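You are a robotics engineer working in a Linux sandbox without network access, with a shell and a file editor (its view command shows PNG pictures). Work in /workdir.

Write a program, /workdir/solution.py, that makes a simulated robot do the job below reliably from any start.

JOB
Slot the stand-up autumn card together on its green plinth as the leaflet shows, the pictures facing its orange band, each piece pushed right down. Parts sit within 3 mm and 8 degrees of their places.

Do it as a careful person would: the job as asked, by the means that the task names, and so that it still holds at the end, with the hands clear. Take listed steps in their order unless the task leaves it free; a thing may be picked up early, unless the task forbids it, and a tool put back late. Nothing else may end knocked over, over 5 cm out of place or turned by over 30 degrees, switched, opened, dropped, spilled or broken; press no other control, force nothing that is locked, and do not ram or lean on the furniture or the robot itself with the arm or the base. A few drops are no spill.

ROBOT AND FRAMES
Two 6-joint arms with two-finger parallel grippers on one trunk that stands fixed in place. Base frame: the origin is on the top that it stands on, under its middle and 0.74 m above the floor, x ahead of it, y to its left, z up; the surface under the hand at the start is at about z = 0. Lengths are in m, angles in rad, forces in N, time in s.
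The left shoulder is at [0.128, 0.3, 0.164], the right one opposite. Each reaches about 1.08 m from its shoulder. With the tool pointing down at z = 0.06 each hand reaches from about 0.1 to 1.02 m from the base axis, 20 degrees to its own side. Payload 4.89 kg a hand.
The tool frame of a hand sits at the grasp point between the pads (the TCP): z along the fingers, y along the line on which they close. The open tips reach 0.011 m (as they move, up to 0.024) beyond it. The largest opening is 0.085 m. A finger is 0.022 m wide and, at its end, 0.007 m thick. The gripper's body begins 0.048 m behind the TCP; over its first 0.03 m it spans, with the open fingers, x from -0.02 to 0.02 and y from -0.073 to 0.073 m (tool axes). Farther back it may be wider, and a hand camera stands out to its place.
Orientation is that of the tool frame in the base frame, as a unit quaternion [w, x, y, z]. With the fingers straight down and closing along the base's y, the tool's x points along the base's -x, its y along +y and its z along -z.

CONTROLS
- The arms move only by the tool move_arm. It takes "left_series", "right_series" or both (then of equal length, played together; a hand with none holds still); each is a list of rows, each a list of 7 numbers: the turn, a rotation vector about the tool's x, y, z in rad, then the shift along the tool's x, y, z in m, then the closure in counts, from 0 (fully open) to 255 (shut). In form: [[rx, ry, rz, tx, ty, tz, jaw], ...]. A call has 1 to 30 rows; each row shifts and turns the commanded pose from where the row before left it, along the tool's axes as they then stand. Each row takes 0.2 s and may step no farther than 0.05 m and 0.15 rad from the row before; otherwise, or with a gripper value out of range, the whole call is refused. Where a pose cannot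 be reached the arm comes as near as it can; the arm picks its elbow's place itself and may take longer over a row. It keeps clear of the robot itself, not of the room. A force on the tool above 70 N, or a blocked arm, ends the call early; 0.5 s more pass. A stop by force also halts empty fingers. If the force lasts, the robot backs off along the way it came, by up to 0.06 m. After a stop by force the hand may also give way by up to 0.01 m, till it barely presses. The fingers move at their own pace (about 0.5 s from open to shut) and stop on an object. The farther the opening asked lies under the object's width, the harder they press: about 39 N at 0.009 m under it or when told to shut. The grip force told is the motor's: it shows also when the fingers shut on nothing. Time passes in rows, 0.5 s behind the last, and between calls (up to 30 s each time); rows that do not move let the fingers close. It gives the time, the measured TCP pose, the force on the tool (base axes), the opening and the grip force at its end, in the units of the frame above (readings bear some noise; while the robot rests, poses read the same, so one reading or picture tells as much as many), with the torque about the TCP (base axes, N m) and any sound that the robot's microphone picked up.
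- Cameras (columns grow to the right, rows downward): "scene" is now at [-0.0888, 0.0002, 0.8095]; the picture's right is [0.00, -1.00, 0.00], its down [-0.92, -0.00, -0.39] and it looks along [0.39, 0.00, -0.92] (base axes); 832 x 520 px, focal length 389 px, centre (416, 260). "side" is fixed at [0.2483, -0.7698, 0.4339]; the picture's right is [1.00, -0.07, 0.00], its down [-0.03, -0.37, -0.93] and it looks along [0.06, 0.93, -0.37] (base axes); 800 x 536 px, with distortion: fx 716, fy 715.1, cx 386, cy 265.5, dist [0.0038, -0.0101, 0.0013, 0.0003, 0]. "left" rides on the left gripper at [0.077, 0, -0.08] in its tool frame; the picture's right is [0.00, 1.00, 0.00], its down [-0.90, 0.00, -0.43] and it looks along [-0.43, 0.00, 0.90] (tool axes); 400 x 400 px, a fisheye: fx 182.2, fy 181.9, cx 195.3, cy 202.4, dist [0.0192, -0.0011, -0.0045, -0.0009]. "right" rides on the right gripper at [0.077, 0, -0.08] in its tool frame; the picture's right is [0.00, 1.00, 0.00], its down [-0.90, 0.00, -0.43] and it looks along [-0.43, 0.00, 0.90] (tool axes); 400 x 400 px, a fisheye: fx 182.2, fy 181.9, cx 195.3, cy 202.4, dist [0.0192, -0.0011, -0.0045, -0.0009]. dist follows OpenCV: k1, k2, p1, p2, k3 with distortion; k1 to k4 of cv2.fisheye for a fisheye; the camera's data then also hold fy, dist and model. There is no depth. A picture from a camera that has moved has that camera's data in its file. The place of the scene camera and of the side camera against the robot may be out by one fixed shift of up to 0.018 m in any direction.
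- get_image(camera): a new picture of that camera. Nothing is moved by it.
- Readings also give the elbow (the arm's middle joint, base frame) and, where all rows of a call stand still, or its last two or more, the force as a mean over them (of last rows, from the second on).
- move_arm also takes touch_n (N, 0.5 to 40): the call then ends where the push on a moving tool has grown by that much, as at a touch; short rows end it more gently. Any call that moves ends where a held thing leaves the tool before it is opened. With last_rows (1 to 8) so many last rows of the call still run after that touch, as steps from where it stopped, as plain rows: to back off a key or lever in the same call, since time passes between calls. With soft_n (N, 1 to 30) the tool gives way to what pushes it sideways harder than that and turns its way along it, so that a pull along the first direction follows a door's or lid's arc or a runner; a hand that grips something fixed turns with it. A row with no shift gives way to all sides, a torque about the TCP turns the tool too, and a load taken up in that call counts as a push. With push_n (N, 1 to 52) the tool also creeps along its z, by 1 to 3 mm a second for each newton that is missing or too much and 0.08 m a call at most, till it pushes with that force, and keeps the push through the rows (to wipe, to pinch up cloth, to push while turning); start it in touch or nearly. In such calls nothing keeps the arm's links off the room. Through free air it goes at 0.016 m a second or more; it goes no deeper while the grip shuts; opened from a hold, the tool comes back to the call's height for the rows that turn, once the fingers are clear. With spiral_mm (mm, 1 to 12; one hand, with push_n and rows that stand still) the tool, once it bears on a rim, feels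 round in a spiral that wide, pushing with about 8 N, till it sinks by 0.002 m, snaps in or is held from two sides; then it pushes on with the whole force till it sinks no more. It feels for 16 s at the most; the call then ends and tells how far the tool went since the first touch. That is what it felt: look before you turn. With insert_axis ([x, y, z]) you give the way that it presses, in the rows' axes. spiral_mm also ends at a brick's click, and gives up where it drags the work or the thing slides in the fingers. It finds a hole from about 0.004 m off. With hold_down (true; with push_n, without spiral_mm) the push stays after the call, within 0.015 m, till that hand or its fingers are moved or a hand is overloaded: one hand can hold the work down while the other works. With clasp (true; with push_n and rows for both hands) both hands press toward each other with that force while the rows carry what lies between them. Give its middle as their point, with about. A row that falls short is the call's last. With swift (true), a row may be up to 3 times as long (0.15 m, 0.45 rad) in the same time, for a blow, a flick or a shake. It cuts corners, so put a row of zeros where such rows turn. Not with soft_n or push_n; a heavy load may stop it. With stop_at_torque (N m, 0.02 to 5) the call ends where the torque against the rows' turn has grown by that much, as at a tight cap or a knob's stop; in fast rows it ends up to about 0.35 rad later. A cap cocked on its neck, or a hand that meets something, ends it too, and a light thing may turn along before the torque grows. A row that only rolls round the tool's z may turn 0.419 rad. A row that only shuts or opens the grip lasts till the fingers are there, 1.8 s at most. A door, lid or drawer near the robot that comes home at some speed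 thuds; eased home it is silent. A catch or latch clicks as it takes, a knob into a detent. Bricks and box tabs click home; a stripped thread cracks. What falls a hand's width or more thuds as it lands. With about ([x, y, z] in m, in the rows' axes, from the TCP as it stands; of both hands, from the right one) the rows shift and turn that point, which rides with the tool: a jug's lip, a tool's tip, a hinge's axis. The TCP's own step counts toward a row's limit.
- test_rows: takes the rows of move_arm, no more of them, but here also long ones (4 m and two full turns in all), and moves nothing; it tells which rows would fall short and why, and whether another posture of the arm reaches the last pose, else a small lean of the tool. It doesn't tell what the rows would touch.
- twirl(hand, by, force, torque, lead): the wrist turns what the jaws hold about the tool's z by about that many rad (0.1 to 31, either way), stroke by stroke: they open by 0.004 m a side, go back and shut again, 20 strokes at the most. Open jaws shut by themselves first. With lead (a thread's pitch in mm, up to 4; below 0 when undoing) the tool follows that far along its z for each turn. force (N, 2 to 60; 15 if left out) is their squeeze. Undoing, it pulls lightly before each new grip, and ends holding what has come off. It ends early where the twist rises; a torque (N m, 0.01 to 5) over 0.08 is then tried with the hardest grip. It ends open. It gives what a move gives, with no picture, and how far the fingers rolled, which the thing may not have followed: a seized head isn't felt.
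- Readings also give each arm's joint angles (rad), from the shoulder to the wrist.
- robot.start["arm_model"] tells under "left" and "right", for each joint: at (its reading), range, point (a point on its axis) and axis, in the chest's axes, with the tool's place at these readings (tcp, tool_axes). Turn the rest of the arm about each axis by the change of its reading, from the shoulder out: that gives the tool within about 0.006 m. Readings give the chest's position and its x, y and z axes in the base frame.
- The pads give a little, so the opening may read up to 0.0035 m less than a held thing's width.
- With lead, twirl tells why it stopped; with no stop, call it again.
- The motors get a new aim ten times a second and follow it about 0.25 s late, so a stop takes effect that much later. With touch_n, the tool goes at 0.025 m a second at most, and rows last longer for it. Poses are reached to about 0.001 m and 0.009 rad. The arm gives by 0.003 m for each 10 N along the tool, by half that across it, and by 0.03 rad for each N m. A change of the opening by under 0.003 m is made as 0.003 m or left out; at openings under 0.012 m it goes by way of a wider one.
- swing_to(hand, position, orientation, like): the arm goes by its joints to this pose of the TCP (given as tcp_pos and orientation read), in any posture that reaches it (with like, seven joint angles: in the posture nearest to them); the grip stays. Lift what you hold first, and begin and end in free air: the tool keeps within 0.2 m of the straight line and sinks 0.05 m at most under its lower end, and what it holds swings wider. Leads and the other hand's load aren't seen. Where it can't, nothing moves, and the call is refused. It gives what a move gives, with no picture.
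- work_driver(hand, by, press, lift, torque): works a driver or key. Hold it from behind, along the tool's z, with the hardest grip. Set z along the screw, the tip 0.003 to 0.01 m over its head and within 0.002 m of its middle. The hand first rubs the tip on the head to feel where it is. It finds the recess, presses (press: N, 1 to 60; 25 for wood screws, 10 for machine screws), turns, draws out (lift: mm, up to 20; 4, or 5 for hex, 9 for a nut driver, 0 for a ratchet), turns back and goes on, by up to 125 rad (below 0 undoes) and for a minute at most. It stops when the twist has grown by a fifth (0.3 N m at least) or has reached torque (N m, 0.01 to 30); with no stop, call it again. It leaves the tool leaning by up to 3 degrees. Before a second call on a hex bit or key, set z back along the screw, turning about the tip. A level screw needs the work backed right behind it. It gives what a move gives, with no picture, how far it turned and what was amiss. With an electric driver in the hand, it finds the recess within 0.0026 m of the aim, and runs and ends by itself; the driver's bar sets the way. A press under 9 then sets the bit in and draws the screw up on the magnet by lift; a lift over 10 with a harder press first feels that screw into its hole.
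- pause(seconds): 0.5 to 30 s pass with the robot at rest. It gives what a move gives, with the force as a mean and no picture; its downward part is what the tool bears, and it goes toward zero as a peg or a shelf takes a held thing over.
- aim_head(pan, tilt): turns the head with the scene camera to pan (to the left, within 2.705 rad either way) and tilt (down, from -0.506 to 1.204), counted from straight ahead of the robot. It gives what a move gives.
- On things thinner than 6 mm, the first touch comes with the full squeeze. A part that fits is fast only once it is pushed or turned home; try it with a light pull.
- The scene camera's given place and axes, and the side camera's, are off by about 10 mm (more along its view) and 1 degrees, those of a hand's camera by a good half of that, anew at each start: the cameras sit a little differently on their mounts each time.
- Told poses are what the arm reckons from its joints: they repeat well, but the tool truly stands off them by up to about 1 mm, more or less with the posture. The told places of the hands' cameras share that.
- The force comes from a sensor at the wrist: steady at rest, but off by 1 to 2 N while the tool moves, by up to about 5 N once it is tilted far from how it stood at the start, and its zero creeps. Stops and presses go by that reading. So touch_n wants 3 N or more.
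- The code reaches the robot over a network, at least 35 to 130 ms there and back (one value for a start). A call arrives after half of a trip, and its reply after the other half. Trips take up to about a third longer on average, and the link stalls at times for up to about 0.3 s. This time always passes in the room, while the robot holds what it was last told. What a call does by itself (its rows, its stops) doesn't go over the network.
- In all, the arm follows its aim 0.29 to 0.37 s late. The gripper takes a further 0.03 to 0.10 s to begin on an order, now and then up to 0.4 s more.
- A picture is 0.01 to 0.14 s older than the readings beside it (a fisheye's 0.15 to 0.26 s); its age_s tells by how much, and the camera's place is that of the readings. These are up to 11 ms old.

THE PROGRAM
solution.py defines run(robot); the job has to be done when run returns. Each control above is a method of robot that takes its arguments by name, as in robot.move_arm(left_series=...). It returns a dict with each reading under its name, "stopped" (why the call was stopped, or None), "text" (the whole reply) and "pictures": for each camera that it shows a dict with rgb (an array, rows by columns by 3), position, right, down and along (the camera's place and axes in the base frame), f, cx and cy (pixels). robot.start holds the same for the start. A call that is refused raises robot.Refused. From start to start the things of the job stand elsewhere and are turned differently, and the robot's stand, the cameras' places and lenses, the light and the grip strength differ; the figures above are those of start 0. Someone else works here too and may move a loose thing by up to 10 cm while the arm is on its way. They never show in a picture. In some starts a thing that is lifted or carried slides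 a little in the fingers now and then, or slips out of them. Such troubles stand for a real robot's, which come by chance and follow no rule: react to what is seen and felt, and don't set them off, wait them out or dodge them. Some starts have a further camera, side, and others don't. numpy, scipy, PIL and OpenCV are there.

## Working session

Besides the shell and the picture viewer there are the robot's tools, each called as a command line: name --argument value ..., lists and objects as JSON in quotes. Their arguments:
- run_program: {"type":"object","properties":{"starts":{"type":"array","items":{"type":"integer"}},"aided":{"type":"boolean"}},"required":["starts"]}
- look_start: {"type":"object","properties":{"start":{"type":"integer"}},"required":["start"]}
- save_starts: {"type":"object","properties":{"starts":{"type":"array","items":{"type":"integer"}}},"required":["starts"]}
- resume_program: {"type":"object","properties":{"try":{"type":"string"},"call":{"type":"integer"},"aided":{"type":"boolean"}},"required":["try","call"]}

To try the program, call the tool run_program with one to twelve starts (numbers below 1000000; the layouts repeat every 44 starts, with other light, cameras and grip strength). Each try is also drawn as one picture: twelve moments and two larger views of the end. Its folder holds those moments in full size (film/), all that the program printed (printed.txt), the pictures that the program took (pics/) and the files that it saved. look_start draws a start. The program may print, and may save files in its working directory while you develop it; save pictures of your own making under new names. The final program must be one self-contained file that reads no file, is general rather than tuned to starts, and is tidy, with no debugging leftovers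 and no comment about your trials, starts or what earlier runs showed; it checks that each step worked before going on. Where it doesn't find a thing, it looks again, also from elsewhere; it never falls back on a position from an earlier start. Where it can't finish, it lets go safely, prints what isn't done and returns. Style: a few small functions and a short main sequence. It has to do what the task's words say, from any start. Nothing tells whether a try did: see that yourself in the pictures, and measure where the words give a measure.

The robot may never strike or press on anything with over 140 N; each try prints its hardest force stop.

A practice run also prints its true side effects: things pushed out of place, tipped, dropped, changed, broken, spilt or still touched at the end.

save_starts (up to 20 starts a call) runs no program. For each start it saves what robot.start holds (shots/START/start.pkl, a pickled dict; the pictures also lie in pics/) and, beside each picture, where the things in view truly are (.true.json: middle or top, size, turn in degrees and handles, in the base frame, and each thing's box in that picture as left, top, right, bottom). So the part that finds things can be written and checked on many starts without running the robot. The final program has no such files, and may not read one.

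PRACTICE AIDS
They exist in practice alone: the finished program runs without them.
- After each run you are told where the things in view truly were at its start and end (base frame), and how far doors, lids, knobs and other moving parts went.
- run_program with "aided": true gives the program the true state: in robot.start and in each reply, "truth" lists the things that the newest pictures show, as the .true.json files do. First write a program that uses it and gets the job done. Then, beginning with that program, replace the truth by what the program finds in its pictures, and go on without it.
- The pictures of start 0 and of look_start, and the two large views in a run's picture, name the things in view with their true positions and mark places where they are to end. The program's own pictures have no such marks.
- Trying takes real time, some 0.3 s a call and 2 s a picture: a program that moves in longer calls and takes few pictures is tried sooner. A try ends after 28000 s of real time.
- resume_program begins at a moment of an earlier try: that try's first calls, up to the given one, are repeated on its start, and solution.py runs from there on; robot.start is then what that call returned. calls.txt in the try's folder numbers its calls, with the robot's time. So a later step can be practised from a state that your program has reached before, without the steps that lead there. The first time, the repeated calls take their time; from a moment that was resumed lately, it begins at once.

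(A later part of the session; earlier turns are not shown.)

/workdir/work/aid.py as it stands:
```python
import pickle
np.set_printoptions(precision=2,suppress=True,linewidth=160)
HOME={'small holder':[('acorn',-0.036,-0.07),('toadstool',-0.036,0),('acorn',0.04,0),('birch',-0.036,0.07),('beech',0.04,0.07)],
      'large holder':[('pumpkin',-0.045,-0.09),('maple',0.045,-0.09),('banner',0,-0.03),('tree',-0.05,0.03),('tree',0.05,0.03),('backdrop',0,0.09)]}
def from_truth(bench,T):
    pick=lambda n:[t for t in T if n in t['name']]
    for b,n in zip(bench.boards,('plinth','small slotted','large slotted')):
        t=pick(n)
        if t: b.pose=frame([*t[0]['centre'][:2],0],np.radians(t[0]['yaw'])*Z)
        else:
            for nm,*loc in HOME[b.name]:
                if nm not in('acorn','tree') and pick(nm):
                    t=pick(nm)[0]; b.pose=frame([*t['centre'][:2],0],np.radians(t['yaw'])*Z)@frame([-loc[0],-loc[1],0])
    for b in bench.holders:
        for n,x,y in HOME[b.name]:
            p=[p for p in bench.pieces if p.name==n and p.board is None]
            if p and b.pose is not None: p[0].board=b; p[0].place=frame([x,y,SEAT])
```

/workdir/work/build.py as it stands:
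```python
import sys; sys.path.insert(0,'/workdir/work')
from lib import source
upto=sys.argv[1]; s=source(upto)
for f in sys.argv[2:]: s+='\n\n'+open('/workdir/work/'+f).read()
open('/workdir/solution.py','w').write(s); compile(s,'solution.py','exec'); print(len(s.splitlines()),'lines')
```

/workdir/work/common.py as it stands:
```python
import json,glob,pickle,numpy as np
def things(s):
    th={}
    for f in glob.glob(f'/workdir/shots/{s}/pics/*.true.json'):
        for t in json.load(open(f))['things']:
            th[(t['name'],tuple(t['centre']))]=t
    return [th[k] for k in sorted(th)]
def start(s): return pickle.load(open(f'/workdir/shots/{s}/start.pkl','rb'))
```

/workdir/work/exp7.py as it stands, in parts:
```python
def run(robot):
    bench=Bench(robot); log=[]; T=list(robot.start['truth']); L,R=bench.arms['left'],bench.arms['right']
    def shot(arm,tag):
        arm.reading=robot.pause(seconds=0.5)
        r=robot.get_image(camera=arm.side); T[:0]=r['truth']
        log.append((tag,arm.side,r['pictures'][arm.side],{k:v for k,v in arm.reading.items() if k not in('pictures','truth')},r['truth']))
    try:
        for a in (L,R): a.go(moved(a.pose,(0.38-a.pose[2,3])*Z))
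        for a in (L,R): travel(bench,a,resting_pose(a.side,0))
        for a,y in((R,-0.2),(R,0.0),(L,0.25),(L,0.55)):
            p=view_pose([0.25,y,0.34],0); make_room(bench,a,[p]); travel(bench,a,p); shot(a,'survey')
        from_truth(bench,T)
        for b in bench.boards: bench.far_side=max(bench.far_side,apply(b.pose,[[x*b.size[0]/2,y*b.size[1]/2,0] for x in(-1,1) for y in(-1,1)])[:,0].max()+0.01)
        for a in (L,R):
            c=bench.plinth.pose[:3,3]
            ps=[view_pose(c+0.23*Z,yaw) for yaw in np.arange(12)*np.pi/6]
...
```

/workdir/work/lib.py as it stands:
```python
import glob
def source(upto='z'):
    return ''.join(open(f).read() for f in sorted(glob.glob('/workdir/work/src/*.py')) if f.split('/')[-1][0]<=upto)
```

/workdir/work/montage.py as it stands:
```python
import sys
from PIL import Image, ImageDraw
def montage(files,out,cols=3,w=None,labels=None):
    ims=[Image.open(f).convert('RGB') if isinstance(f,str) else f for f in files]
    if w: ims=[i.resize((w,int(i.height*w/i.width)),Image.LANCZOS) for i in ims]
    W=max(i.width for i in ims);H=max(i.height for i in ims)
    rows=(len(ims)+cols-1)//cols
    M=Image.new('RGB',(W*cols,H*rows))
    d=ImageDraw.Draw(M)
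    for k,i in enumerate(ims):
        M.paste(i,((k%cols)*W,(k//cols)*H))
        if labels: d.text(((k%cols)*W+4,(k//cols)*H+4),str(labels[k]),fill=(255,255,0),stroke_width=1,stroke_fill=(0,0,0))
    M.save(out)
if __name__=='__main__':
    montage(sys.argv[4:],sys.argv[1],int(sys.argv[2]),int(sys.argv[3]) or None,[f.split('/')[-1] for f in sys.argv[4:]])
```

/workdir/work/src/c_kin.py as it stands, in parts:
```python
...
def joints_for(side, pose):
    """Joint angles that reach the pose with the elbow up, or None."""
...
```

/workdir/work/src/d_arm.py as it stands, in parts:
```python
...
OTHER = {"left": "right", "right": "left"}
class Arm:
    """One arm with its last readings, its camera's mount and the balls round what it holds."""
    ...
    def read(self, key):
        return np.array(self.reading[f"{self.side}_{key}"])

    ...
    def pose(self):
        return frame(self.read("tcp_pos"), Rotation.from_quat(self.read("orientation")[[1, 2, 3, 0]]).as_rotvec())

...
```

```bash
cd /workdir/work; cat > t1.py <<'E'
import sys; sys.path.insert(0,'/workdir/work')
from lib import source; exec(source('d'))
from common import *
np.set_printoptions(precision=2,suppress=True,linewidth=160)
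for s in range(48):
    st=start(s); 
    class R: start=st
    out=[]
    for h in OTHER:
        a=Arm(R,h); q=joints_for(h,a.pose); t=a.read('joint angles')[[0,1,3,4,5,6]]
        t2=t*(np.array([-1,1,1,1,1,-1]) if h=='left' else 1)
        out.append((a.pose[:3,3],a.pose[:3,2],q if q is not None else None, np.abs(q-t2).max() if q is not None else None))
    if s<10 or max(o[3] for o in out)>0.05: print(s,*out[0],'|',*out[1])
E
python t1.py
```

```text
0 [0.55 0.54 0.24] [ 0.  0. -1.] [-0.52  0.02  1.83  1.85  1.57 -0.52] 1.0341847770635169 | [ 0.56 -0.07  0.34] [ 0.  0. -1.] [0.4  0.25 1.32 1.57 1.57 0.4 ] 0.0014915462181599448
1 [0.35 0.9  0.28] [ 0.  0. -1.] [-1.27  0.14  1.61  1.74  1.57 -1.27] 2.53872925628864 | [0.38 0.06 0.31] [ 0.  0. -1.] [0.74 0.17 1.48 1.65 1.57 0.74] 0.001089167824777526
2 [0.58 0.3  0.34] [ 0.  0. -1.] [-0.02  0.05  1.54  1.59  1.57 -0.02] 0.041566763759712536 | [ 0.62 -0.27  0.32] [ 0.  0. -1.] [0.03 0.16 1.47 1.63 1.57 0.03] 0.0009209054465823541
3 [0.66 0.36 0.28] [ 0. -0. -1.] [-0.12  0.25  1.47  1.72  1.57 -0.12] 0.23790063189784272 | [ 0.55 -0.13  0.24] [ 0.  0. -1.] [0.31 0.17 1.65 1.82 1.57 0.31] 0.0011609059881236283
4 [0.42 0.55 0.29] [ 0. -0. -1.] [-0.7  -0.3   1.98  1.68  1.57 -0.7 ] 1.4060528752534225 | [0.47 0.03 0.25] [ 0. -0. -1.] [0.6  0.26 1.51 1.78 1.57 0.61] 0.0015856631360596785
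5 [0.61 0.31 0.29] [ 0.  0. -1.] [-0.05  0.12  1.58  1.7   1.57 -0.05] 0.10386570853706723 | [ 0.63 -0.18  0.26] [ 0.  0. -1.] [0.19 0.29 1.45 1.74 1.57 0.19] 0.001788776384014451
6 [0.45 0.44 0.3 ] [-0.  0. -1.] [-0.39 -0.29  1.93  1.64  1.57 -0.4 ] 0.7943265359042816 | [0.47 0.02 0.29] [ 0.  0. -1.] [0.59 0.23 1.46 1.69 1.57 0.59] 0.0017963267948968298
7 [0.62 0.38 0.34] [-0. -0. -1.] [-0.18  0.12  1.47  1.59  1.57 -0.18] 0.3564921456042812 | [ 0.53 -0.17  0.31] [ 0.  0. -1.] [0.23 0.07 1.61 1.67 1.57 0.23] 0.0018842414042083977
8 [0.35 0.89 0.3 ] [ 0.  0. -1.] [-1.26  0.11  1.59  1.7   1.57 -1.26] 2.5197252955347715 | [0.47 0.03 0.25] [-0. -0. -1.] [0.61 0.27 1.5  1.78 1.57 0.61] 0.0010116944287583696
9 [0.6  0.33 0.35] [ 0.  0. -1.] [-0.08  0.08  1.48  1.57  1.57 -0.08] 0.15681102841890876 | [ 0.53 -0.18  0.31] [ 0.  0. -1.] [0.22 0.05 1.61 1.67 1.57 0.22] 0.0006525186200374566
10 [0.62 0.47 0.24] [-0.  0. -1.] [-0.34  0.16  1.67  1.83  1.57 -0.34] 0.6735222598949615 | [0.47 0.02 0.31] [ 0.  0. -1.] [0.59 0.24 1.4  1.64 1.57 0.59] 0.0005488795246832989
11 [0.58 0.19 0.31] [-0. -0. -1.] [0.17 0.15 1.51 1.66 1.57 0.18] 0.3529438764288317 | [ 0.66 -0.33  0.32] [-0. -0. -1.] [-0.07  0.23  1.39  1.62  1.57 -0.07] 0.0005315110296177927
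12 [0.68 0.41 0.28] [ 0.  0. -1.] [-0.2   0.27  1.44  1.7   1.57 -0.2 ] 0.4011266753969996 | [ 0.63 -0.17  0.29] [ 0.  0. -1.] [0.2  0.28 1.39 1.68 1.57 0.2 ] 0.002165499691719308
13 [0.51 0.43 0.33] [ 0.  0. -1.] [-0.33 -0.15  1.75  1.61  1.57 -0.33] 0.6697094340592005 | [ 0.59 -0.14  0.28] [ 0.  0. -1.] [0.26 0.23 1.5  1.72 1.57 0.26] 0.0011794925814222756
14 [0.56 0.44 0.26] [-0.  0. -1.] [-0.31  0.01  1.79  1.79  1.57 -0.31] 0.6187515418961208 | [ 0.56 -0.08  0.29] [ 0.  0. -1.] [0.38 0.23 1.47 1.7  1.57 0.38] 0.0013337035541991504
16 [0.46 0.65 0.31] [ 0.  0. -1.] [-0.83 -0.12  1.76  1.65  1.57 -0.83] 1.652902676058565 | [0.47 0.05 0.29] [ 0.  0. -1.] [0.63 0.28 1.4  1.68 1.57 0.63] 0.0007795661171099422
17 [0.53 0.4  0.28] [-0. -0. -1.] [-0.25 -0.09  1.83  1.74  1.57 -0.25] 0.5040983089193212 | [ 0.55 -0.1   0.3 ] [ 0.  0. -1.] [0.35 0.2  1.47 1.67 1.57 0.35] 0.0011399252055079856
18 [0.35 0.89 0.27] [ 0.  0. -1.] [-1.26  0.12  1.64  1.76  1.57 -1.26] 2.519827199163606 | [0.47 0.04 0.28] [ 0.  0. -1.] [0.63 0.28 1.41 1.69 1.57 0.63] 0.0016109105987505146
19 [0.61 0.23 0.31] [ 0.  0. -1.] [0.1  0.17 1.48 1.65 1.57 0.1 ] 0.19523389062630017 | [ 0.6  -0.17  0.33] [ 0.  0. -1.] [0.21 0.21 1.39 1.61 1.57 0.21] 0.0008723044594883544
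20 [0.65 0.3  0.32] [ 0.  0. -1.] [-0.03  0.23  1.39  1.62  1.57 -0.03] 0.0526483842197883 | [ 0.53 -0.17  0.26] [ 0.  0. -1.] [0.24 0.09 1.69 1.78 1.57 0.24] 0.0014504596412492354
21 [0.58 0.26 0.27] [ 0. -0. -1.] [0.06 0.09 1.66 1.76 1.57 0.05] 0.11160200863335962 | [ 0.53 -0.2   0.3 ] [-0.  0. -1.] [0.18 0.02 1.66 1.68 1.57 0.18] 0.0006889606929096903
22 [0.52 0.21 0.25] [ 0.  0. -1.] [0.17 0.03 1.8  1.83 1.57 0.17] 0.3347602995904133 | [ 0.59 -0.32  0.33] [-0. -0. -1.] [-0.07  0.06  1.54  1.6   1.57 -0.07] 0.0019224169707994787
23 [0.56 0.27 0.24] [ 0.  0. -1.] [0.04 0.06 1.78 1.84 1.57 0.04] 0.07616941129248786 | [ 0.52 -0.21  0.25] [ 0. -0. -1.] [0.16 0.02 1.79 1.81 1.57 0.16] 0.0012293599815254852
24 [0.49 0.27 0.31] [ 0.  0. -1.] [ 0.03 -0.13  1.79  1.65  1.57  0.03] 0.060772905538100414 | [ 0.55 -0.12  0.34] [ 0.  0. -1.] [0.31 0.15 1.42 1.57 1.57 0.31] 0.0005933237451605233
25 [0.53 0.45 0.25] [-0. -0. -1.] [-0.35 -0.07  1.9   1.82  1.57 -0.34] 0.6914737322220632 | [ 0.56 -0.06  0.31] [-0.  0. -1.] [0.41 0.26 1.37 1.64 1.57 0.41] 0.0018696053761297904
26 [0.58 0.25 0.27] [ 0.  0. -1.] [0.07 0.12 1.65 1.77 1.57 0.07] 0.13625532322064976 | [ 0.45 -0.16  0.24] [ 0.  0. -1.] [ 0.29 -0.08  1.92  1.84  1.57  0.29] 0.0013236646465697444
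27 [0.52 0.21 0.34] [ 0.  0. -1.] [ 0.16 -0.01  1.61  1.6   1.57  0.16] 0.32378649878575183 | [ 0.68 -0.33  0.24] [-0. -0. -1.] [-0.07  0.32  1.47  1.79  1.57 -0.07] 0.0015247488484728677
28 [0.49 0.26 0.32] [ 0. -0. -1.] [ 0.05 -0.12  1.74  1.62  1.57  0.05] 0.09767399083296553 | [ 0.59 -0.18  0.31] [ 0.  0. -1.] [0.2  0.18 1.47 1.66 1.57 0.2 ] 0.001959904222012643
29 [0.56 0.23 0.24] [-0. -0. -1.] [0.1  0.09 1.75 1.84 1.57 0.1 ] 0.2045630730335624 | [ 0.54 -0.15  0.25] [ 0.  0. -1.] [0.26 0.12 1.7  1.82 1.57 0.26] 0.0009063153501480126
30 [0.32 0.79 0.26] [ 0. -0. -1.] [-1.25 -0.13  1.9   1.77  1.57 -1.25] 2.5058867254215755 | [0.47 0.03 0.24] [ 0.  0. -1.] [0.6  0.27 1.54 1.81 1.57 0.6 ] 0.0018153667448689292
31 [0.54 0.3  0.25] [ 0. -0. -1.] [-0.03 -0.01  1.83  1.83  1.57 -0.03] 0.057179785398362284 | [ 0.62 -0.24  0.28] [ 0.  0. -1.] [0.08 0.19 1.54 1.73 1.57 0.08] 0.0012488162952357662
32 [0.58 0.2  0.34] [ 0.  0. -1.] [0.17 0.14 1.43 1.57 1.57 0.17] 0.33716807318944575 | [ 0.59 -0.34  0.3 ] [ 0. -0. -1.] [-0.11  0.07  1.61  1.68  1.57 -0.11] 0.0007262401884280401
33 [0.66 0.39 0.31] [-0.  0. -1.] [-0.17  0.23  1.42  1.65  1.57 -0.17] 0.3493685457862806 | [ 0.52 -0.21  0.26] [ 0. -0. -1.] [0.17 0.02 1.78 1.8  1.57 0.17] 0.0021333057889043605
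34 [0.56 0.33 0.32] [-0.  0. -1.] [-0.1   0.    1.64  1.64  1.57 -0.1 ] 0.1981804477438761 | [ 0.54 -0.13  0.31] [ 0.  0. -1.] [0.29 0.13 1.52 1.65 1.57 0.29] 0.001187034387795327
35 [0.62 0.38 0.34] [-0. -0. -1.] [-0.17  0.13  1.44  1.57  1.57 -0.17] 0.338285483240548 | [ 0.66 -0.19  0.26] [ 0.  0. -1.] [0.15 0.34 1.4  1.74 1.57 0.15] 0.0013912977192538367
36 [0.53 0.18 0.25] [-0. -0. -1.] [0.22 0.08 1.73 1.81 1.57 0.22] 0.4375879094670395 | [ 0.61 -0.19  0.3 ] [-0. -0. -1.] [0.16 0.21 1.46 1.67 1.57 0.16] 0.0017769807627313894
37 [0.47 0.47 0.25] [ 0.  0. -1.] [-0.44 -0.21  2.01  1.79  1.57 -0.44] 0.8757183142463201 | [ 0.47 -0.03  0.35] [ 0.  0. -1.] [0.52 0.14 1.42 1.56 1.57 0.52] 0.0009558161208704785
38 [0.48 0.5  0.25] [ 0.  0. -1.] [-0.51 -0.17  1.96  1.8   1.57 -0.51] 1.0198118453769345 | [0.39 0.02 0.34] [-0. -0. -1.] [0.68 0.09 1.5  1.59 1.57 0.68] 0.0017947656843080306
40 [0.56 0.41 0.32] [ 0.  0. -1.] [-0.26 -0.03  1.66  1.63  1.57 -0.26] 0.5204595598786594 | [ 0.55 -0.1   0.29] [-0. -0. -1.] [0.34 0.18 1.5  1.69 1.57 0.34] 0.001680137128189374
41 [0.61 0.45 0.27] [-0. -0. -1.] [-0.3   0.13  1.64  1.77  1.57 -0.3 ] 0.6078630281990036 | [ 0.55 -0.11  0.29] [ 0.  0. -1.] [0.33 0.18 1.51 1.7  1.57 0.33] 0.002714799995340633
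42 [0.65 0.42 0.3 ] [ 0.  0. -1.] [-0.24  0.19  1.48  1.67  1.57 -0.24] 0.4737137470976581 | [ 0.64 -0.18  0.29] [-0.  0. -1.] [0.18 0.28 1.39 1.67 1.57 0.17] 0.0017937040387246417
43 [0.51 0.24 0.26] [ 0.  0. -1.] [ 0.09 -0.05  1.84  1.79  1.57  0.09] 0.18579277903626282 | [ 0.59 -0.19  0.33] [ 0.  0. -1.] [0.17 0.15 1.44 1.59 1.57 0.17] 0.0009783545632731094
44 [0.58 0.55 0.31] [ 0.  0. -1.] [-0.5   0.07  1.59  1.66  1.57 -0.5 ] 1.0075823915251163 | [ 0.47 -0.04  0.35] [ 0.  0. -1.] [0.51 0.13 1.43 1.56 1.57 0.51] 0.0009374529007266652
45 [0.35 0.9  0.28] [ 0.  0. -1.] [-1.27  0.13  1.59  1.72  1.57 -1.27] 2.5386177573125526 | [0.47 0.07 0.26] [-0. -0. -1.] [0.66 0.33 1.4  1.73 1.57 0.66] 0.001514162066404534
46 [0.5  0.25 0.28] [ 0.  0. -1.] [ 0.08 -0.08  1.82  1.74  1.57  0.08] 0.15301883208917694 | [ 0.52 -0.2   0.35] [ 0.  0. -1.] [0.18 0.01 1.56 1.57 1.57 0.18] 0.0021529816752137165
```

```bash
cd /workdir/work; sed -i 's/        for a in (L,R): a.go(moved(a.pose,(0.38-a.pose\[2,3\])\*Z))/        for a in (L,R):\n            a.go(moved(a.pose,(0.38-a.pose[2,3])*Z)); a.go(moved(a.pose,min(0,0.45-a.pose[0,3])*X))/' exp7.py; python build.py d aid.py exp7.py; python fake.py 5 3 12 27 30 2>&1 | tr '\n' ' '
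```

```text
460 lines
start 5 left 12 right 11 29 108.10000000000002 38 calls start 3 left 12 right 12 29 110.30000000000001 38 calls start 12 left 12 right 12 no view pumpkin 28 109.5 37 calls start 27 left 11 right 12 29 117.80000000000001 39 calls start 30 left 12 right 12 no view pumpkin 28 107.50000000000001 37 calls 
```

run_program --starts '[0,1,2,4,8,10,26,27]' --aided true

```text
start 0: the program ran to its end; ended at 138 s after 96 calls; force stops 0; side effects: none; picture: runs/011_start0/film.png
truly, at the start (base frame, m): green slotted plinth middle [0.208, 0.008, 0.007], turned -22.0 degrees; yellow birch leaf cut-out middle [0.233, -0.177, 0.046], turned -67.0 degrees; red maple leaf cut-out middle [0.223, 0.211, 0.044], turned -71.0 degrees; green beech leaf cut-out middle [0.262, -0.247, 0.047], turned -67.0 degrees; acorn cut-out middle [0.104, -0.231, 0.029], turned -67.0 degrees; acorn cut-out middle [0.198, -0.274, 0.029], turned -67.0 degrees; pumpkin cut-out middle [0.194, 0.296, 0.031], turned -71.0 degrees; toadstool cut-out middle [0.168, -0.204, 0.031], turned -67.0 degrees; woodgrain backdrop middle [0.378, 0.313, 0.053], turned -71.0 degrees; tree panel middle [0.306, 0.346, 0.063], turned -71.0 degrees; tree panel middle [0.338, 0.252, 0.063], turned -71.0 degrees; greeting banner middle [0.265, 0.273, 0.02], turned -71.0 degrees; leaflet middle [0.56, -0.019, 0.133], turned -88.0 degrees; folded yellow t-shirt middle [0.257, 0.735, 0.031], turned -89.0 degrees; folded yellow t-shirt middle [0.26, 0.739, 0.01], turned -91.0 degrees; large slotted holder middle [0.293, 0.283, 0.008], turned -71.0 degrees
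truly, at the end (base frame, m): green slotted plinth middle [0.208, 0.008, 0.007], turned -22.0 degrees; yellow birch leaf cut-out middle [0.233, -0.177, 0.046], turned -67.0 degrees; red maple leaf cut-out middle [0.223, 0.211, 0.044], turned -71.0 degrees; green beech leaf cut-out middle [0.262, -0.247, 0.047], turned -67.0 degrees; acorn cut-out middle [0.104, -0.231, 0.029], turned -67.0 degrees; acorn cut-out middle [0.198, -0.274, 0.029], turned -67.0 degrees; pumpkin cut-out middle [0.194, 0.296, 0.031], turned -71.0 degrees; toadstool cut-out middle [0.168, -0.204, 0.031], turned -67.0 degrees; woodgrain backdrop middle [0.378, 0.313, 0.053], turned -71.0 degrees; tree panel middle [0.306, 0.346, 0.063], turned -71.0 degrees; tree panel middle [0.338, 0.252, 0.063], turned -71.0 degrees; greeting banner middle [0.265, 0.273, 0.02], turned -71.0 degrees; large slotted holder middle [0.293, 0.283, 0.008], turned -71.0 degrees; blue beech mask middle [0.39, -0.416, 0.016], turned -80.0 degrees; blue small acorn mask middle [0.336, -0.448, 0.016], turned -80.0 degrees; blue large acorn mask middle [0.338, -0.388, 0.016], turned -105.0 degrees
left 12
right 12
29 137.7

start 1: the program ran to its end; ended at 123 s after 82 calls; force stops 0; side effects: none; picture: runs/011_start1/film.png
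truly, at the start (base frame, m): green slotted plinth middle [0.235, 0.352, 0.007], turned 93.0 degrees; yellow birch leaf cut-out middle [0.368, 0.159, 0.046], turned -87.0 degrees; red maple leaf cut-out middle [0.135, 0.629, 0.044], turned -113.0 degrees; green beech leaf cut-out middle [0.372, 0.083, 0.047], turned -87.0 degrees; acorn cut-out middle [0.228, 0.151, 0.029], turned -87.0 degrees; acorn cut-out middle [0.302, 0.079, 0.029], turned -87.0 degrees; pumpkin cut-out middle [0.17, 0.712, 0.031], turned -113.0 degrees; toadstool cut-out middle [0.298, 0.155, 0.031], turned -87.0 degrees; woodgrain backdrop middle [0.318, 0.599, 0.053], turned -113.0 degrees; tree panel middle [0.286, 0.673, 0.063], turned -113.0 degrees; tree panel middle [0.247, 0.581, 0.063], turned -113.0 degrees; greeting banner middle [0.207, 0.647, 0.02], turned -113.0 degrees; folded yellow t-shirt middle [0.307, 1.085, 0.031], turned -89.0 degrees; blue large acorn mask middle [0.388, -0.038, 0.016], turned -105.0 degrees; blue birch mask middle [0.446, -0.018, 0.016], turned -65.0 degrees; small slotted holder middle [0.3, 0.119, 0.008], turned -87.0 degrees
truly, at the end (base frame, m): green slotted plinth middle [0.235, 0.352, 0.007], turned 93.0 degrees; yellow birch leaf cut-out middle [0.368, 0.159, 0.046], turned -87.0 degrees; red maple leaf cut-out middle [0.135, 0.629, 0.044], turned -113.0 degrees; green beech leaf cut-out middle [0.372, 0.083, 0.047], turned -87.0 degrees; acorn cut-out middle [0.228, 0.151, 0.029], turned -87.0 degrees; acorn cut-out middle [0.302, 0.079, 0.029], turned -87.0 degrees; pumpkin cut-out middle [0.17, 0.712, 0.031], turned -113.0 degrees; toadstool cut-out middle [0.298, 0.155, 0.031], turned -87.0 degrees; woodgrain backdrop middle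 [0.318, 0.599, 0.053], turned -113.0 degrees; tree panel middle [0.286, 0.673, 0.063], turned -113.0 degrees; tree panel middle [0.247, 0.581, 0.063], turned -113.0 degrees; greeting banner middle [0.207, 0.647, 0.02], turned -113.0 degrees; large slotted holder middle [0.235, 0.635, 0.008], turned -113.0 degrees; woodgrain stamp bar middle [0.31, -0.43, 0.036], turned -90.0 degrees; stamp rest middle [0.31, -0.43, 0.01], turned -90.0 degrees; leaflet middle [0.609, -0.27, 0.133], turned -90.0 degrees
left 5
right 1
24 123.0

start 2: the program ran to its end; ended at 135 s after 94 calls; force stops 0; side effects: none; picture: runs/011_start2/film.png
truly, at the start (base frame, m): green slotted plinth middle [0.332, -0.052, 0.007], turned -172.0 degrees; yellow birch leaf cut-out middle [0.362, -0.236, 0.046], turned -84.0 degrees; red maple leaf cut-out middle [0.094, 0.161, 0.044], turned -90.0 degrees; green beech leaf cut-out middle [0.37, -0.311, 0.047], turned -84.0 degrees; acorn cut-out middle [0.223, -0.25, 0.029], turned -84.0 degrees; acorn cut-out middle [0.3, -0.319, 0.029], turned -84.0 degrees; pumpkin cut-out middle [0.093, 0.251, 0.031], turned -90.0 degrees; toadstool cut-out middle [0.292, -0.243, 0.031], turned -84.0 degrees; woodgrain backdrop middle [0.273, 0.208, 0.053], turned -90.0 degrees; tree panel middle [0.215, 0.263, 0.063], turned -90.0 degrees; tree panel middle [0.215, 0.163, 0.063], turned -90.0 degrees; greeting banner middle [0.153, 0.207, 0.02], turned -90.0 degrees; leaflet middle [0.609, -0.024, 0.133], turned -91.0 degrees; blue birch mask middle [0.446, -0.418, 0.016], turned -65.0 degrees; blue beech mask middle [0.44, -0.466, 0.016], turned -80.0 degrees; blue large acorn mask middle [0.388, -0.438, 0.016], turned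 -105.0 degrees
truly, at the end (base frame, m): green slotted plinth middle [0.332, -0.052, 0.007], turned -172.0 degrees; yellow birch leaf cut-out middle [0.362, -0.236, 0.046], turned -84.0 degrees; red maple leaf cut-out middle [0.094, 0.161, 0.044], turned -90.0 degrees; green beech leaf cut-out middle [0.37, -0.311, 0.047], turned -84.0 degrees; acorn cut-out middle [0.223, -0.25, 0.029], turned -84.0 degrees; acorn cut-out middle [0.3, -0.319, 0.029], turned -84.0 degrees; pumpkin cut-out middle [0.093, 0.251, 0.031], turned -90.0 degrees; toadstool cut-out middle [0.292, -0.243, 0.031], turned -84.0 degrees; woodgrain backdrop middle [0.273, 0.207, 0.053], turned -90.0 degrees; tree panel middle [0.217, 0.262, 0.063], turned -90.0 degrees; tree panel middle [0.216, 0.162, 0.063], turned -90.0 degrees; greeting banner middle [0.153, 0.206, 0.02], turned -90.0 degrees; large slotted holder middle [0.183, 0.206, 0.008], turned -90.0 degrees; blue large acorn mask middle [0.388, -0.438, 0.016], turned -105.0 degrees; blue birch mask middle [0.446, -0.418, 0.016], turned -65.0 degrees; blue small acorn mask middle [0.386, -0.498, 0.016], turned -80.0 degrees
left 12
right 12
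no view pumpkin
28 134.5

start 4: the program ran to its end; ended at 136 s after 96 calls; force stops 0; side effects: none; picture: runs/011_start4/film.png
truly, at the start (base frame, m): green slotted plinth middle [0.182, 0.036, 0.007], turned -10.0 degrees; yellow birch leaf cut-out middle [0.266, -0.121, 0.046], turned -67.0 degrees; red maple leaf cut-out middle [0.25, 0.262, 0.044], turned -67.0 degrees; green beech leaf cut-out middle [0.295, -0.191, 0.047], turned -67.0 degrees; acorn cut-out middle [0.137, -0.177, 0.029], turned -67.0 degrees; acorn cut-out middle [0.231, -0.219, 0.029], turned -67.0 degrees; pumpkin cut-out middle [0.215, 0.345, 0.031], turned -67.0 degrees; toadstool cut-out middle [0.201, -0.149, 0.031], turned -67.0 degrees; woodgrain backdrop middle [0.399, 0.373, 0.053], turned -67.0 degrees; tree panel middle [0.324, 0.401, 0.063], turned -67.0 degrees; tree panel middle [0.362, 0.309, 0.063], turned -67.0 degrees; greeting banner middle [0.288, 0.326, 0.02], turned -67.0 degrees; leaflet middle [0.478, -0.043, 0.133], turned -94.0 degrees; folded yellow t-shirt middle [0.307, 0.785, 0.031], turned -89.0 degrees; large slotted holder middle [0.316, 0.338, 0.008], turned -67.0 degrees; folded yellow t-shirt middle [0.31, 0.789, 0.01], turned -91.0 degrees
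truly, at the end (base frame, m): green slotted plinth middle [0.182, 0.036, 0.007], turned -10.0 degrees; yellow birch leaf cut-out middle [0.266, -0.121, 0.046], turned -67.0 degrees; red maple leaf cut-out middle [0.25, 0.262, 0.044], turned -67.0 degrees; green beech leaf cut-out middle [0.295, -0.191, 0.047], turned -67.0 degrees; acorn cut-out middle [0.137, -0.177, 0.029], turned -67.0 degrees; acorn cut-out middle [0.231, -0.219, 0.029], turned -67.0 degrees; pumpkin cut-out middle [0.215, 0.345, 0.031], turned -67.0 degrees; toadstool cut-out middle [0.201, -0.149, 0.031], turned -67.0 degrees; woodgrain backdrop middle [0.399, 0.373, 0.053], turned -67.0 degrees; tree panel middle [0.324, 0.401, 0.063], turned -67.0 degrees; tree panel middle [0.362, 0.309, 0.063], turned -67.0 degrees; greeting banner middle [0.288, 0.326, 0.02], turned -67.0 degrees; large slotted holder middle [0.316, 0.338, 0.008], turned -67.0 degrees; blue small acorn mask middle [0.386, -0.398, 0.016], turned -80.0 degrees; blue maple mask middle [0.442, -0.414, 0.016], turned -110.0 degrees; blue large acorn mask middle [0.388, -0.338, 0.016], turned -105.0 degrees
left 12
right 11
29 136.2

start 8: the program ran to its end; ended at 120 s after 81 calls; force stops 0; side effects: none; picture: runs/011_start8/film.png
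truly, at the start (base frame, m): green slotted plinth middle [0.34, 0.484, 0.007], turned 3.0 degrees; yellow birch leaf cut-out middle [0.339, 0.305, 0.046], turned -73.0 degrees; red maple leaf cut-out middle [0.094, 0.72, 0.044], turned -111.0 degrees; green beech leaf cut-out middle [0.361, 0.233, 0.047], turned -73.0 degrees; acorn cut-out middle [0.205, 0.264, 0.029], turned -73.0 degrees; acorn cut-out middle [0.295, 0.212, 0.029], turned -73.0 degrees; pumpkin cut-out middle [0.127, 0.804, 0.031], turned -111.0 degrees; toadstool cut-out middle [0.272, 0.284, 0.031], turned -73.0 degrees; woodgrain backdrop middle [0.278, 0.696, 0.053], turned -111.0 degrees; tree panel middle [0.244, 0.769, 0.063], turned -111.0 degrees; tree panel middle [0.208, 0.676, 0.063], turned -111.0 degrees; greeting banner middle [0.166, 0.74, 0.02], turned -111.0 degrees; blue beech mask middle [0.44, 0.034, 0.016], turned -80.0 degrees; blue birch mask middle [0.446, 0.082, 0.016], turned -65.0 degrees; blue maple mask middle [0.442, -0.014, 0.016], turned -110.0 degrees; black mask tile middle [0.42, 0.03, 0.004], turned -90.0 degrees
truly, at the end (base frame, m): green slotted plinth middle [0.34, 0.484, 0.007], turned 3.0 degrees; yellow birch leaf cut-out middle [0.339, 0.305, 0.046], turned -73.0 degrees; red maple leaf cut-out middle [0.094, 0.72, 0.044], turned -111.0 degrees; green beech leaf cut-out middle [0.361, 0.233, 0.047], turned -73.0 degrees; acorn cut-out middle [0.205, 0.264, 0.029], turned -73.0 degrees; acorn cut-out middle [0.295, 0.212, 0.029], turned -73.0 degrees; pumpkin cut-out middle [0.127, 0.804, 0.031], turned -111.0 degrees; toadstool cut-out middle [0.272, 0.284, 0.031], turned -73.0 degrees; woodgrain backdrop middle [0.278, 0.696, 0.053], turned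 -111.0 degrees; tree panel middle [0.244, 0.769, 0.063], turned -111.0 degrees; tree panel middle [0.208, 0.676, 0.063], turned -111.0 degrees; greeting banner middle [0.166, 0.74, 0.02], turned -111.0 degrees; large slotted holder middle [0.194, 0.729, 0.008], turned -111.0 degrees; woodgrain stamp bar middle [0.31, -0.33, 0.036], turned -90.0 degrees; peg board middle [0.295, -0.455, 0.01], turned -90.0 degrees; stamp rest middle [0.31, -0.33, 0.01], turned -90.0 degrees
left 11
right 0
24 119.8

start 10: the program ran to its end; ended at 134 s after 94 calls; force stops 0; side effects: none; picture: runs/011_start10/film.png
truly, at the start (base frame, m): green slotted plinth middle [0.228, 0.015, 0.007], turned 179.0 degrees; yellow birch leaf cut-out middle [0.228, -0.155, 0.046], turned -56.0 degrees; red maple leaf cut-out middle [0.155, 0.239, 0.044], turned -105.0 degrees; green beech leaf cut-out middle [0.271, -0.218, 0.047], turned -56.0 degrees; acorn cut-out middle [0.112, -0.234, 0.029], turned -56.0 degrees; acorn cut-out middle [0.213, -0.258, 0.029], turned -56.0 degrees; pumpkin cut-out middle [0.179, 0.326, 0.031], turned -105.0 degrees; toadstool cut-out middle [0.17, -0.195, 0.031], turned -56.0 degrees; woodgrain backdrop middle [0.341, 0.235, 0.053], turned -105.0 degrees; tree panel middle [0.299, 0.304, 0.063], turned -105.0 degrees; tree panel middle [0.273, 0.208, 0.063], turned -105.0 degrees; greeting banner middle [0.225, 0.267, 0.02], turned -105.0 degrees; leaflet middle [0.559, 0.066, 0.133], turned -75.0 degrees; folded yellow t-shirt middle [0.307, 0.685, 0.031], turned -89.0 degrees; large slotted holder middle [0.254, 0.259, 0.008], turned -105.0 degrees; folded yellow t-shirt middle [0.31, 0.689, 0.01], turned -91.0 degrees
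truly, at the end (base frame, m): green slotted plinth middle [0.228, 0.015, 0.007], turned 179.0 degrees; yellow birch leaf cut-out middle [0.228, -0.155, 0.046], turned -56.0 degrees; red maple leaf cut-out middle [0.155, 0.239, 0.044], turned -105.0 degrees; green beech leaf cut-out middle [0.271, -0.218, 0.047], turned -56.0 degrees; acorn cut-out middle [0.112, -0.234, 0.029], turned -56.0 degrees; acorn cut-out middle [0.213, -0.258, 0.029], turned -56.0 degrees; pumpkin cut-out middle [0.179, 0.326, 0.031], turned -105.0 degrees; toadstool cut-out middle [0.17, -0.195, 0.031], turned -56.0 degrees; woodgrain backdrop middle [0.341, 0.235, 0.053], turned -105.0 degrees; tree panel middle [0.299, 0.304, 0.063], turned -105.0 degrees; tree panel middle [0.273, 0.208, 0.063], turned -105.0 degrees; greeting banner middle [0.225, 0.267, 0.02], turned -105.0 degrees; large slotted holder middle [0.254, 0.259, 0.008], turned -105.0 degrees; leaflet middle [0.559, 0.066, 0.133], turned -75.0 degrees; blue large acorn mask middle [0.388, -0.438, 0.016], turned -105.0 degrees; blue birch mask middle [0.446, -0.418, 0.016], turned -65.0 degrees
left 12
right 12
no view pumpkin
28 134.0

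start 26: the program ran to its end; ended at 136 s after 97 calls; force stops 0; side effects: none; picture: runs/011_start26/film.png
truly, at the start (base frame, m): green slotted plinth middle [0.187, -0.051, 0.007], turned -62.0 degrees; yellow birch leaf cut-out middle [0.325, -0.241, 0.046], turned -86.0 degrees; red maple leaf cut-out middle [0.143, 0.174, 0.044], turned -92.0 degrees; green beech leaf cut-out middle [0.331, -0.317, 0.047], turned -86.0 degrees; acorn cut-out middle [0.186, -0.251, 0.029], turned -86.0 degrees; acorn cut-out middle [0.261, -0.322, 0.029], turned -86.0 degrees; pumpkin cut-out middle [0.146, 0.264, 0.031], turned -92.0 degrees; toadstool cut-out middle [0.256, -0.246, 0.031], turned -86.0 degrees; woodgrain backdrop middle [0.324, 0.214, 0.053], turned -92.0 degrees; tree panel middle [0.268, 0.271, 0.063], turned -92.0 degrees; tree panel middle [0.265, 0.171, 0.063], turned -92.0 degrees; greeting banner middle [0.204, 0.217, 0.02], turned -92.0 degrees; leaflet middle [0.511, -0.101, 0.133], turned -100.0 degrees; small slotted holder middle [0.258, -0.282, 0.008], turned -86.0 degrees; blue birch mask middle [0.396, -0.418, 0.016], turned -65.0 degrees; blue large acorn mask middle [0.338, -0.438, 0.016], turned -105.0 degrees
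truly, at the end (base frame, m): green slotted plinth middle [0.187, -0.051, 0.007], turned -62.0 degrees; yellow birch leaf cut-out middle [0.325, -0.241, 0.046], turned -86.0 degrees; red maple leaf cut-out middle [0.143, 0.174, 0.044], turned -92.0 degrees; green beech leaf cut-out middle [0.331, -0.317, 0.047], turned -86.0 degrees; acorn cut-out middle [0.186, -0.251, 0.029], turned -86.0 degrees; acorn cut-out middle [0.261, -0.322, 0.029], turned -86.0 degrees; pumpkin cut-out middle [0.146, 0.264, 0.031], turned -92.0 degrees; toadstool cut-out middle [0.256, -0.246, 0.031], turned -86.0 degrees; woodgrain backdrop middle [0.324, 0.214, 0.053], turned -92.0 degrees; tree panel middle [0.268, 0.271, 0.063], turned -92.0 degrees; tree panel middle [0.265, 0.171, 0.063], turned -92.0 degrees; greeting banner middle [0.204, 0.217, 0.02], turned -92.0 degrees; large slotted holder middle [0.234, 0.216, 0.008], turned -92.0 degrees; blue birch mask middle [0.396, -0.418, 0.016], turned -65.0 degrees; blue large acorn mask middle [0.338, -0.438, 0.016], turned -105.0 degrees; blue beech mask middle [0.39, -0.466, 0.016], turned -80.0 degrees
left 11
right 12
29 135.4

start 27: the program ran to its end; ended at 143 s after 97 calls; force stops 0; side effects: none; picture: runs/011_start27/film.png
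truly, at the start (base frame, m): green slotted plinth middle [0.15, -0.087, 0.007], turned 91.0 degrees; yellow birch leaf cut-out middle [0.32, -0.278, 0.046], turned -92.0 degrees; red maple leaf cut-out middle [0.179, 0.22, 0.044], turned -126.0 degrees; green beech leaf cut-out middle [0.317, -0.354, 0.047], turned -92.0 degrees; acorn cut-out middle [0.18, -0.272, 0.029], turned -92.0 degrees; acorn cut-out middle [0.247, -0.351, 0.029], turned -92.0 degrees; pumpkin cut-out middle [0.233, 0.292, 0.031], turned -126.0 degrees; toadstool cut-out middle [0.25, -0.275, 0.031], turned -92.0 degrees; woodgrain backdrop middle [0.351, 0.149, 0.053], turned -126.0 degrees; tree panel middle [0.337, 0.228, 0.063], turned -126.0 degrees; tree panel middle [0.278, 0.148, 0.063], turned -126.0 degrees; greeting banner middle [0.254, 0.22, 0.02], turned -126.0 degrees; leaflet middle [0.596, -0.102, 0.133], turned -88.0 degrees; blue birch mask middle [0.446, -0.468, 0.016], turned -65.0 degrees; blue beech mask middle [0.44, -0.516, 0.016], turned -80.0 degrees; black mask tile middle [0.42, -0.52, 0.004], turned -90.0 degrees
truly, at the end (base frame, m): green slotted plinth middle [0.15, -0.087, 0.007], turned 91.0 degrees; yellow birch leaf cut-out middle [0.32, -0.278, 0.046], turned -92.0 degrees; red maple leaf cut-out middle [0.179, 0.22, 0.044], turned -126.0 degrees; green beech leaf cut-out middle [0.317, -0.354, 0.047], turned -92.0 degrees; acorn cut-out middle [0.18, -0.272, 0.029], turned -92.0 degrees; acorn cut-out middle [0.247, -0.351, 0.029], turned -92.0 degrees; pumpkin cut-out middle [0.233, 0.292, 0.031], turned -126.0 degrees; toadstool cut-out middle [0.25, -0.275, 0.031], turned -92.0 degrees; woodgrain backdrop middle [0.351, 0.149, 0.053],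 turned -126.0 degrees; tree panel middle [0.337, 0.228, 0.063], turned -126.0 degrees; tree panel middle [0.278, 0.148, 0.063], turned -126.0 degrees; greeting banner middle [0.254, 0.22, 0.02], turned -126.0 degrees; large slotted holder middle [0.278, 0.203, 0.008], turned -126.0 degrees; blue large acorn mask middle [0.388, -0.488, 0.016], turned -105.0 degrees; blue birch mask middle [0.446, -0.468, 0.016], turned -65.0 degrees; blue beech mask middle [0.44, -0.516, 0.016], turned -80.0 degrees
left 11
right 12
29 143.1
```

```bash
cd /workdir; python - <<'E'
import pickle,numpy as np
L=pickle.load(open('runs/011_start2/log.pkl','rb'))
for tag,side,c,rd,tr in L[:8]:
    print(tag,side,rd['left_joint angles'][0],[t['centre'] for t in tr if t['name']=='tree panel'])
import sys; sys.path.insert(0,'work')
from montage import montage; from PIL import Image
L=pickle.load(open('runs/011_start0/log.pkl','rb'))
k=[0,1,2,5,14,15,17,18,20,21,22,23,24,25,26]
montage([Image.fromarray(L[i][2]['rgb']) for i in k],'work/a.png',5,None,[f'{i} {L[i][0]}' for i in k])
E
```

```text
survey right -0.415 [[0.215, 0.263, 0.063], [0.215, 0.163, 0.063]]
survey right -0.417 [[0.215, 0.263, 0.063], [0.215, 0.163, 0.063]]
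survey left 0.133 [[0.215, 0.263, 0.063], [0.215, 0.163, 0.063]]
survey left -0.92 [[0.217, 0.262, 0.063], [0.216, 0.163, 0.063]]
calib left 0.85 [[0.217, 0.262, 0.063], [0.216, 0.162, 0.063]]
calib left 0.885 [[0.217, 0.262, 0.063], [0.216, 0.162, 0.063]]
calib left 0.789 [[0.217, 0.262, 0.063], [0.216, 0.162, 0.063]]
calib left 0.707 [[0.217, 0.262, 0.063], [0.216, 0.162, 0.063]]
```

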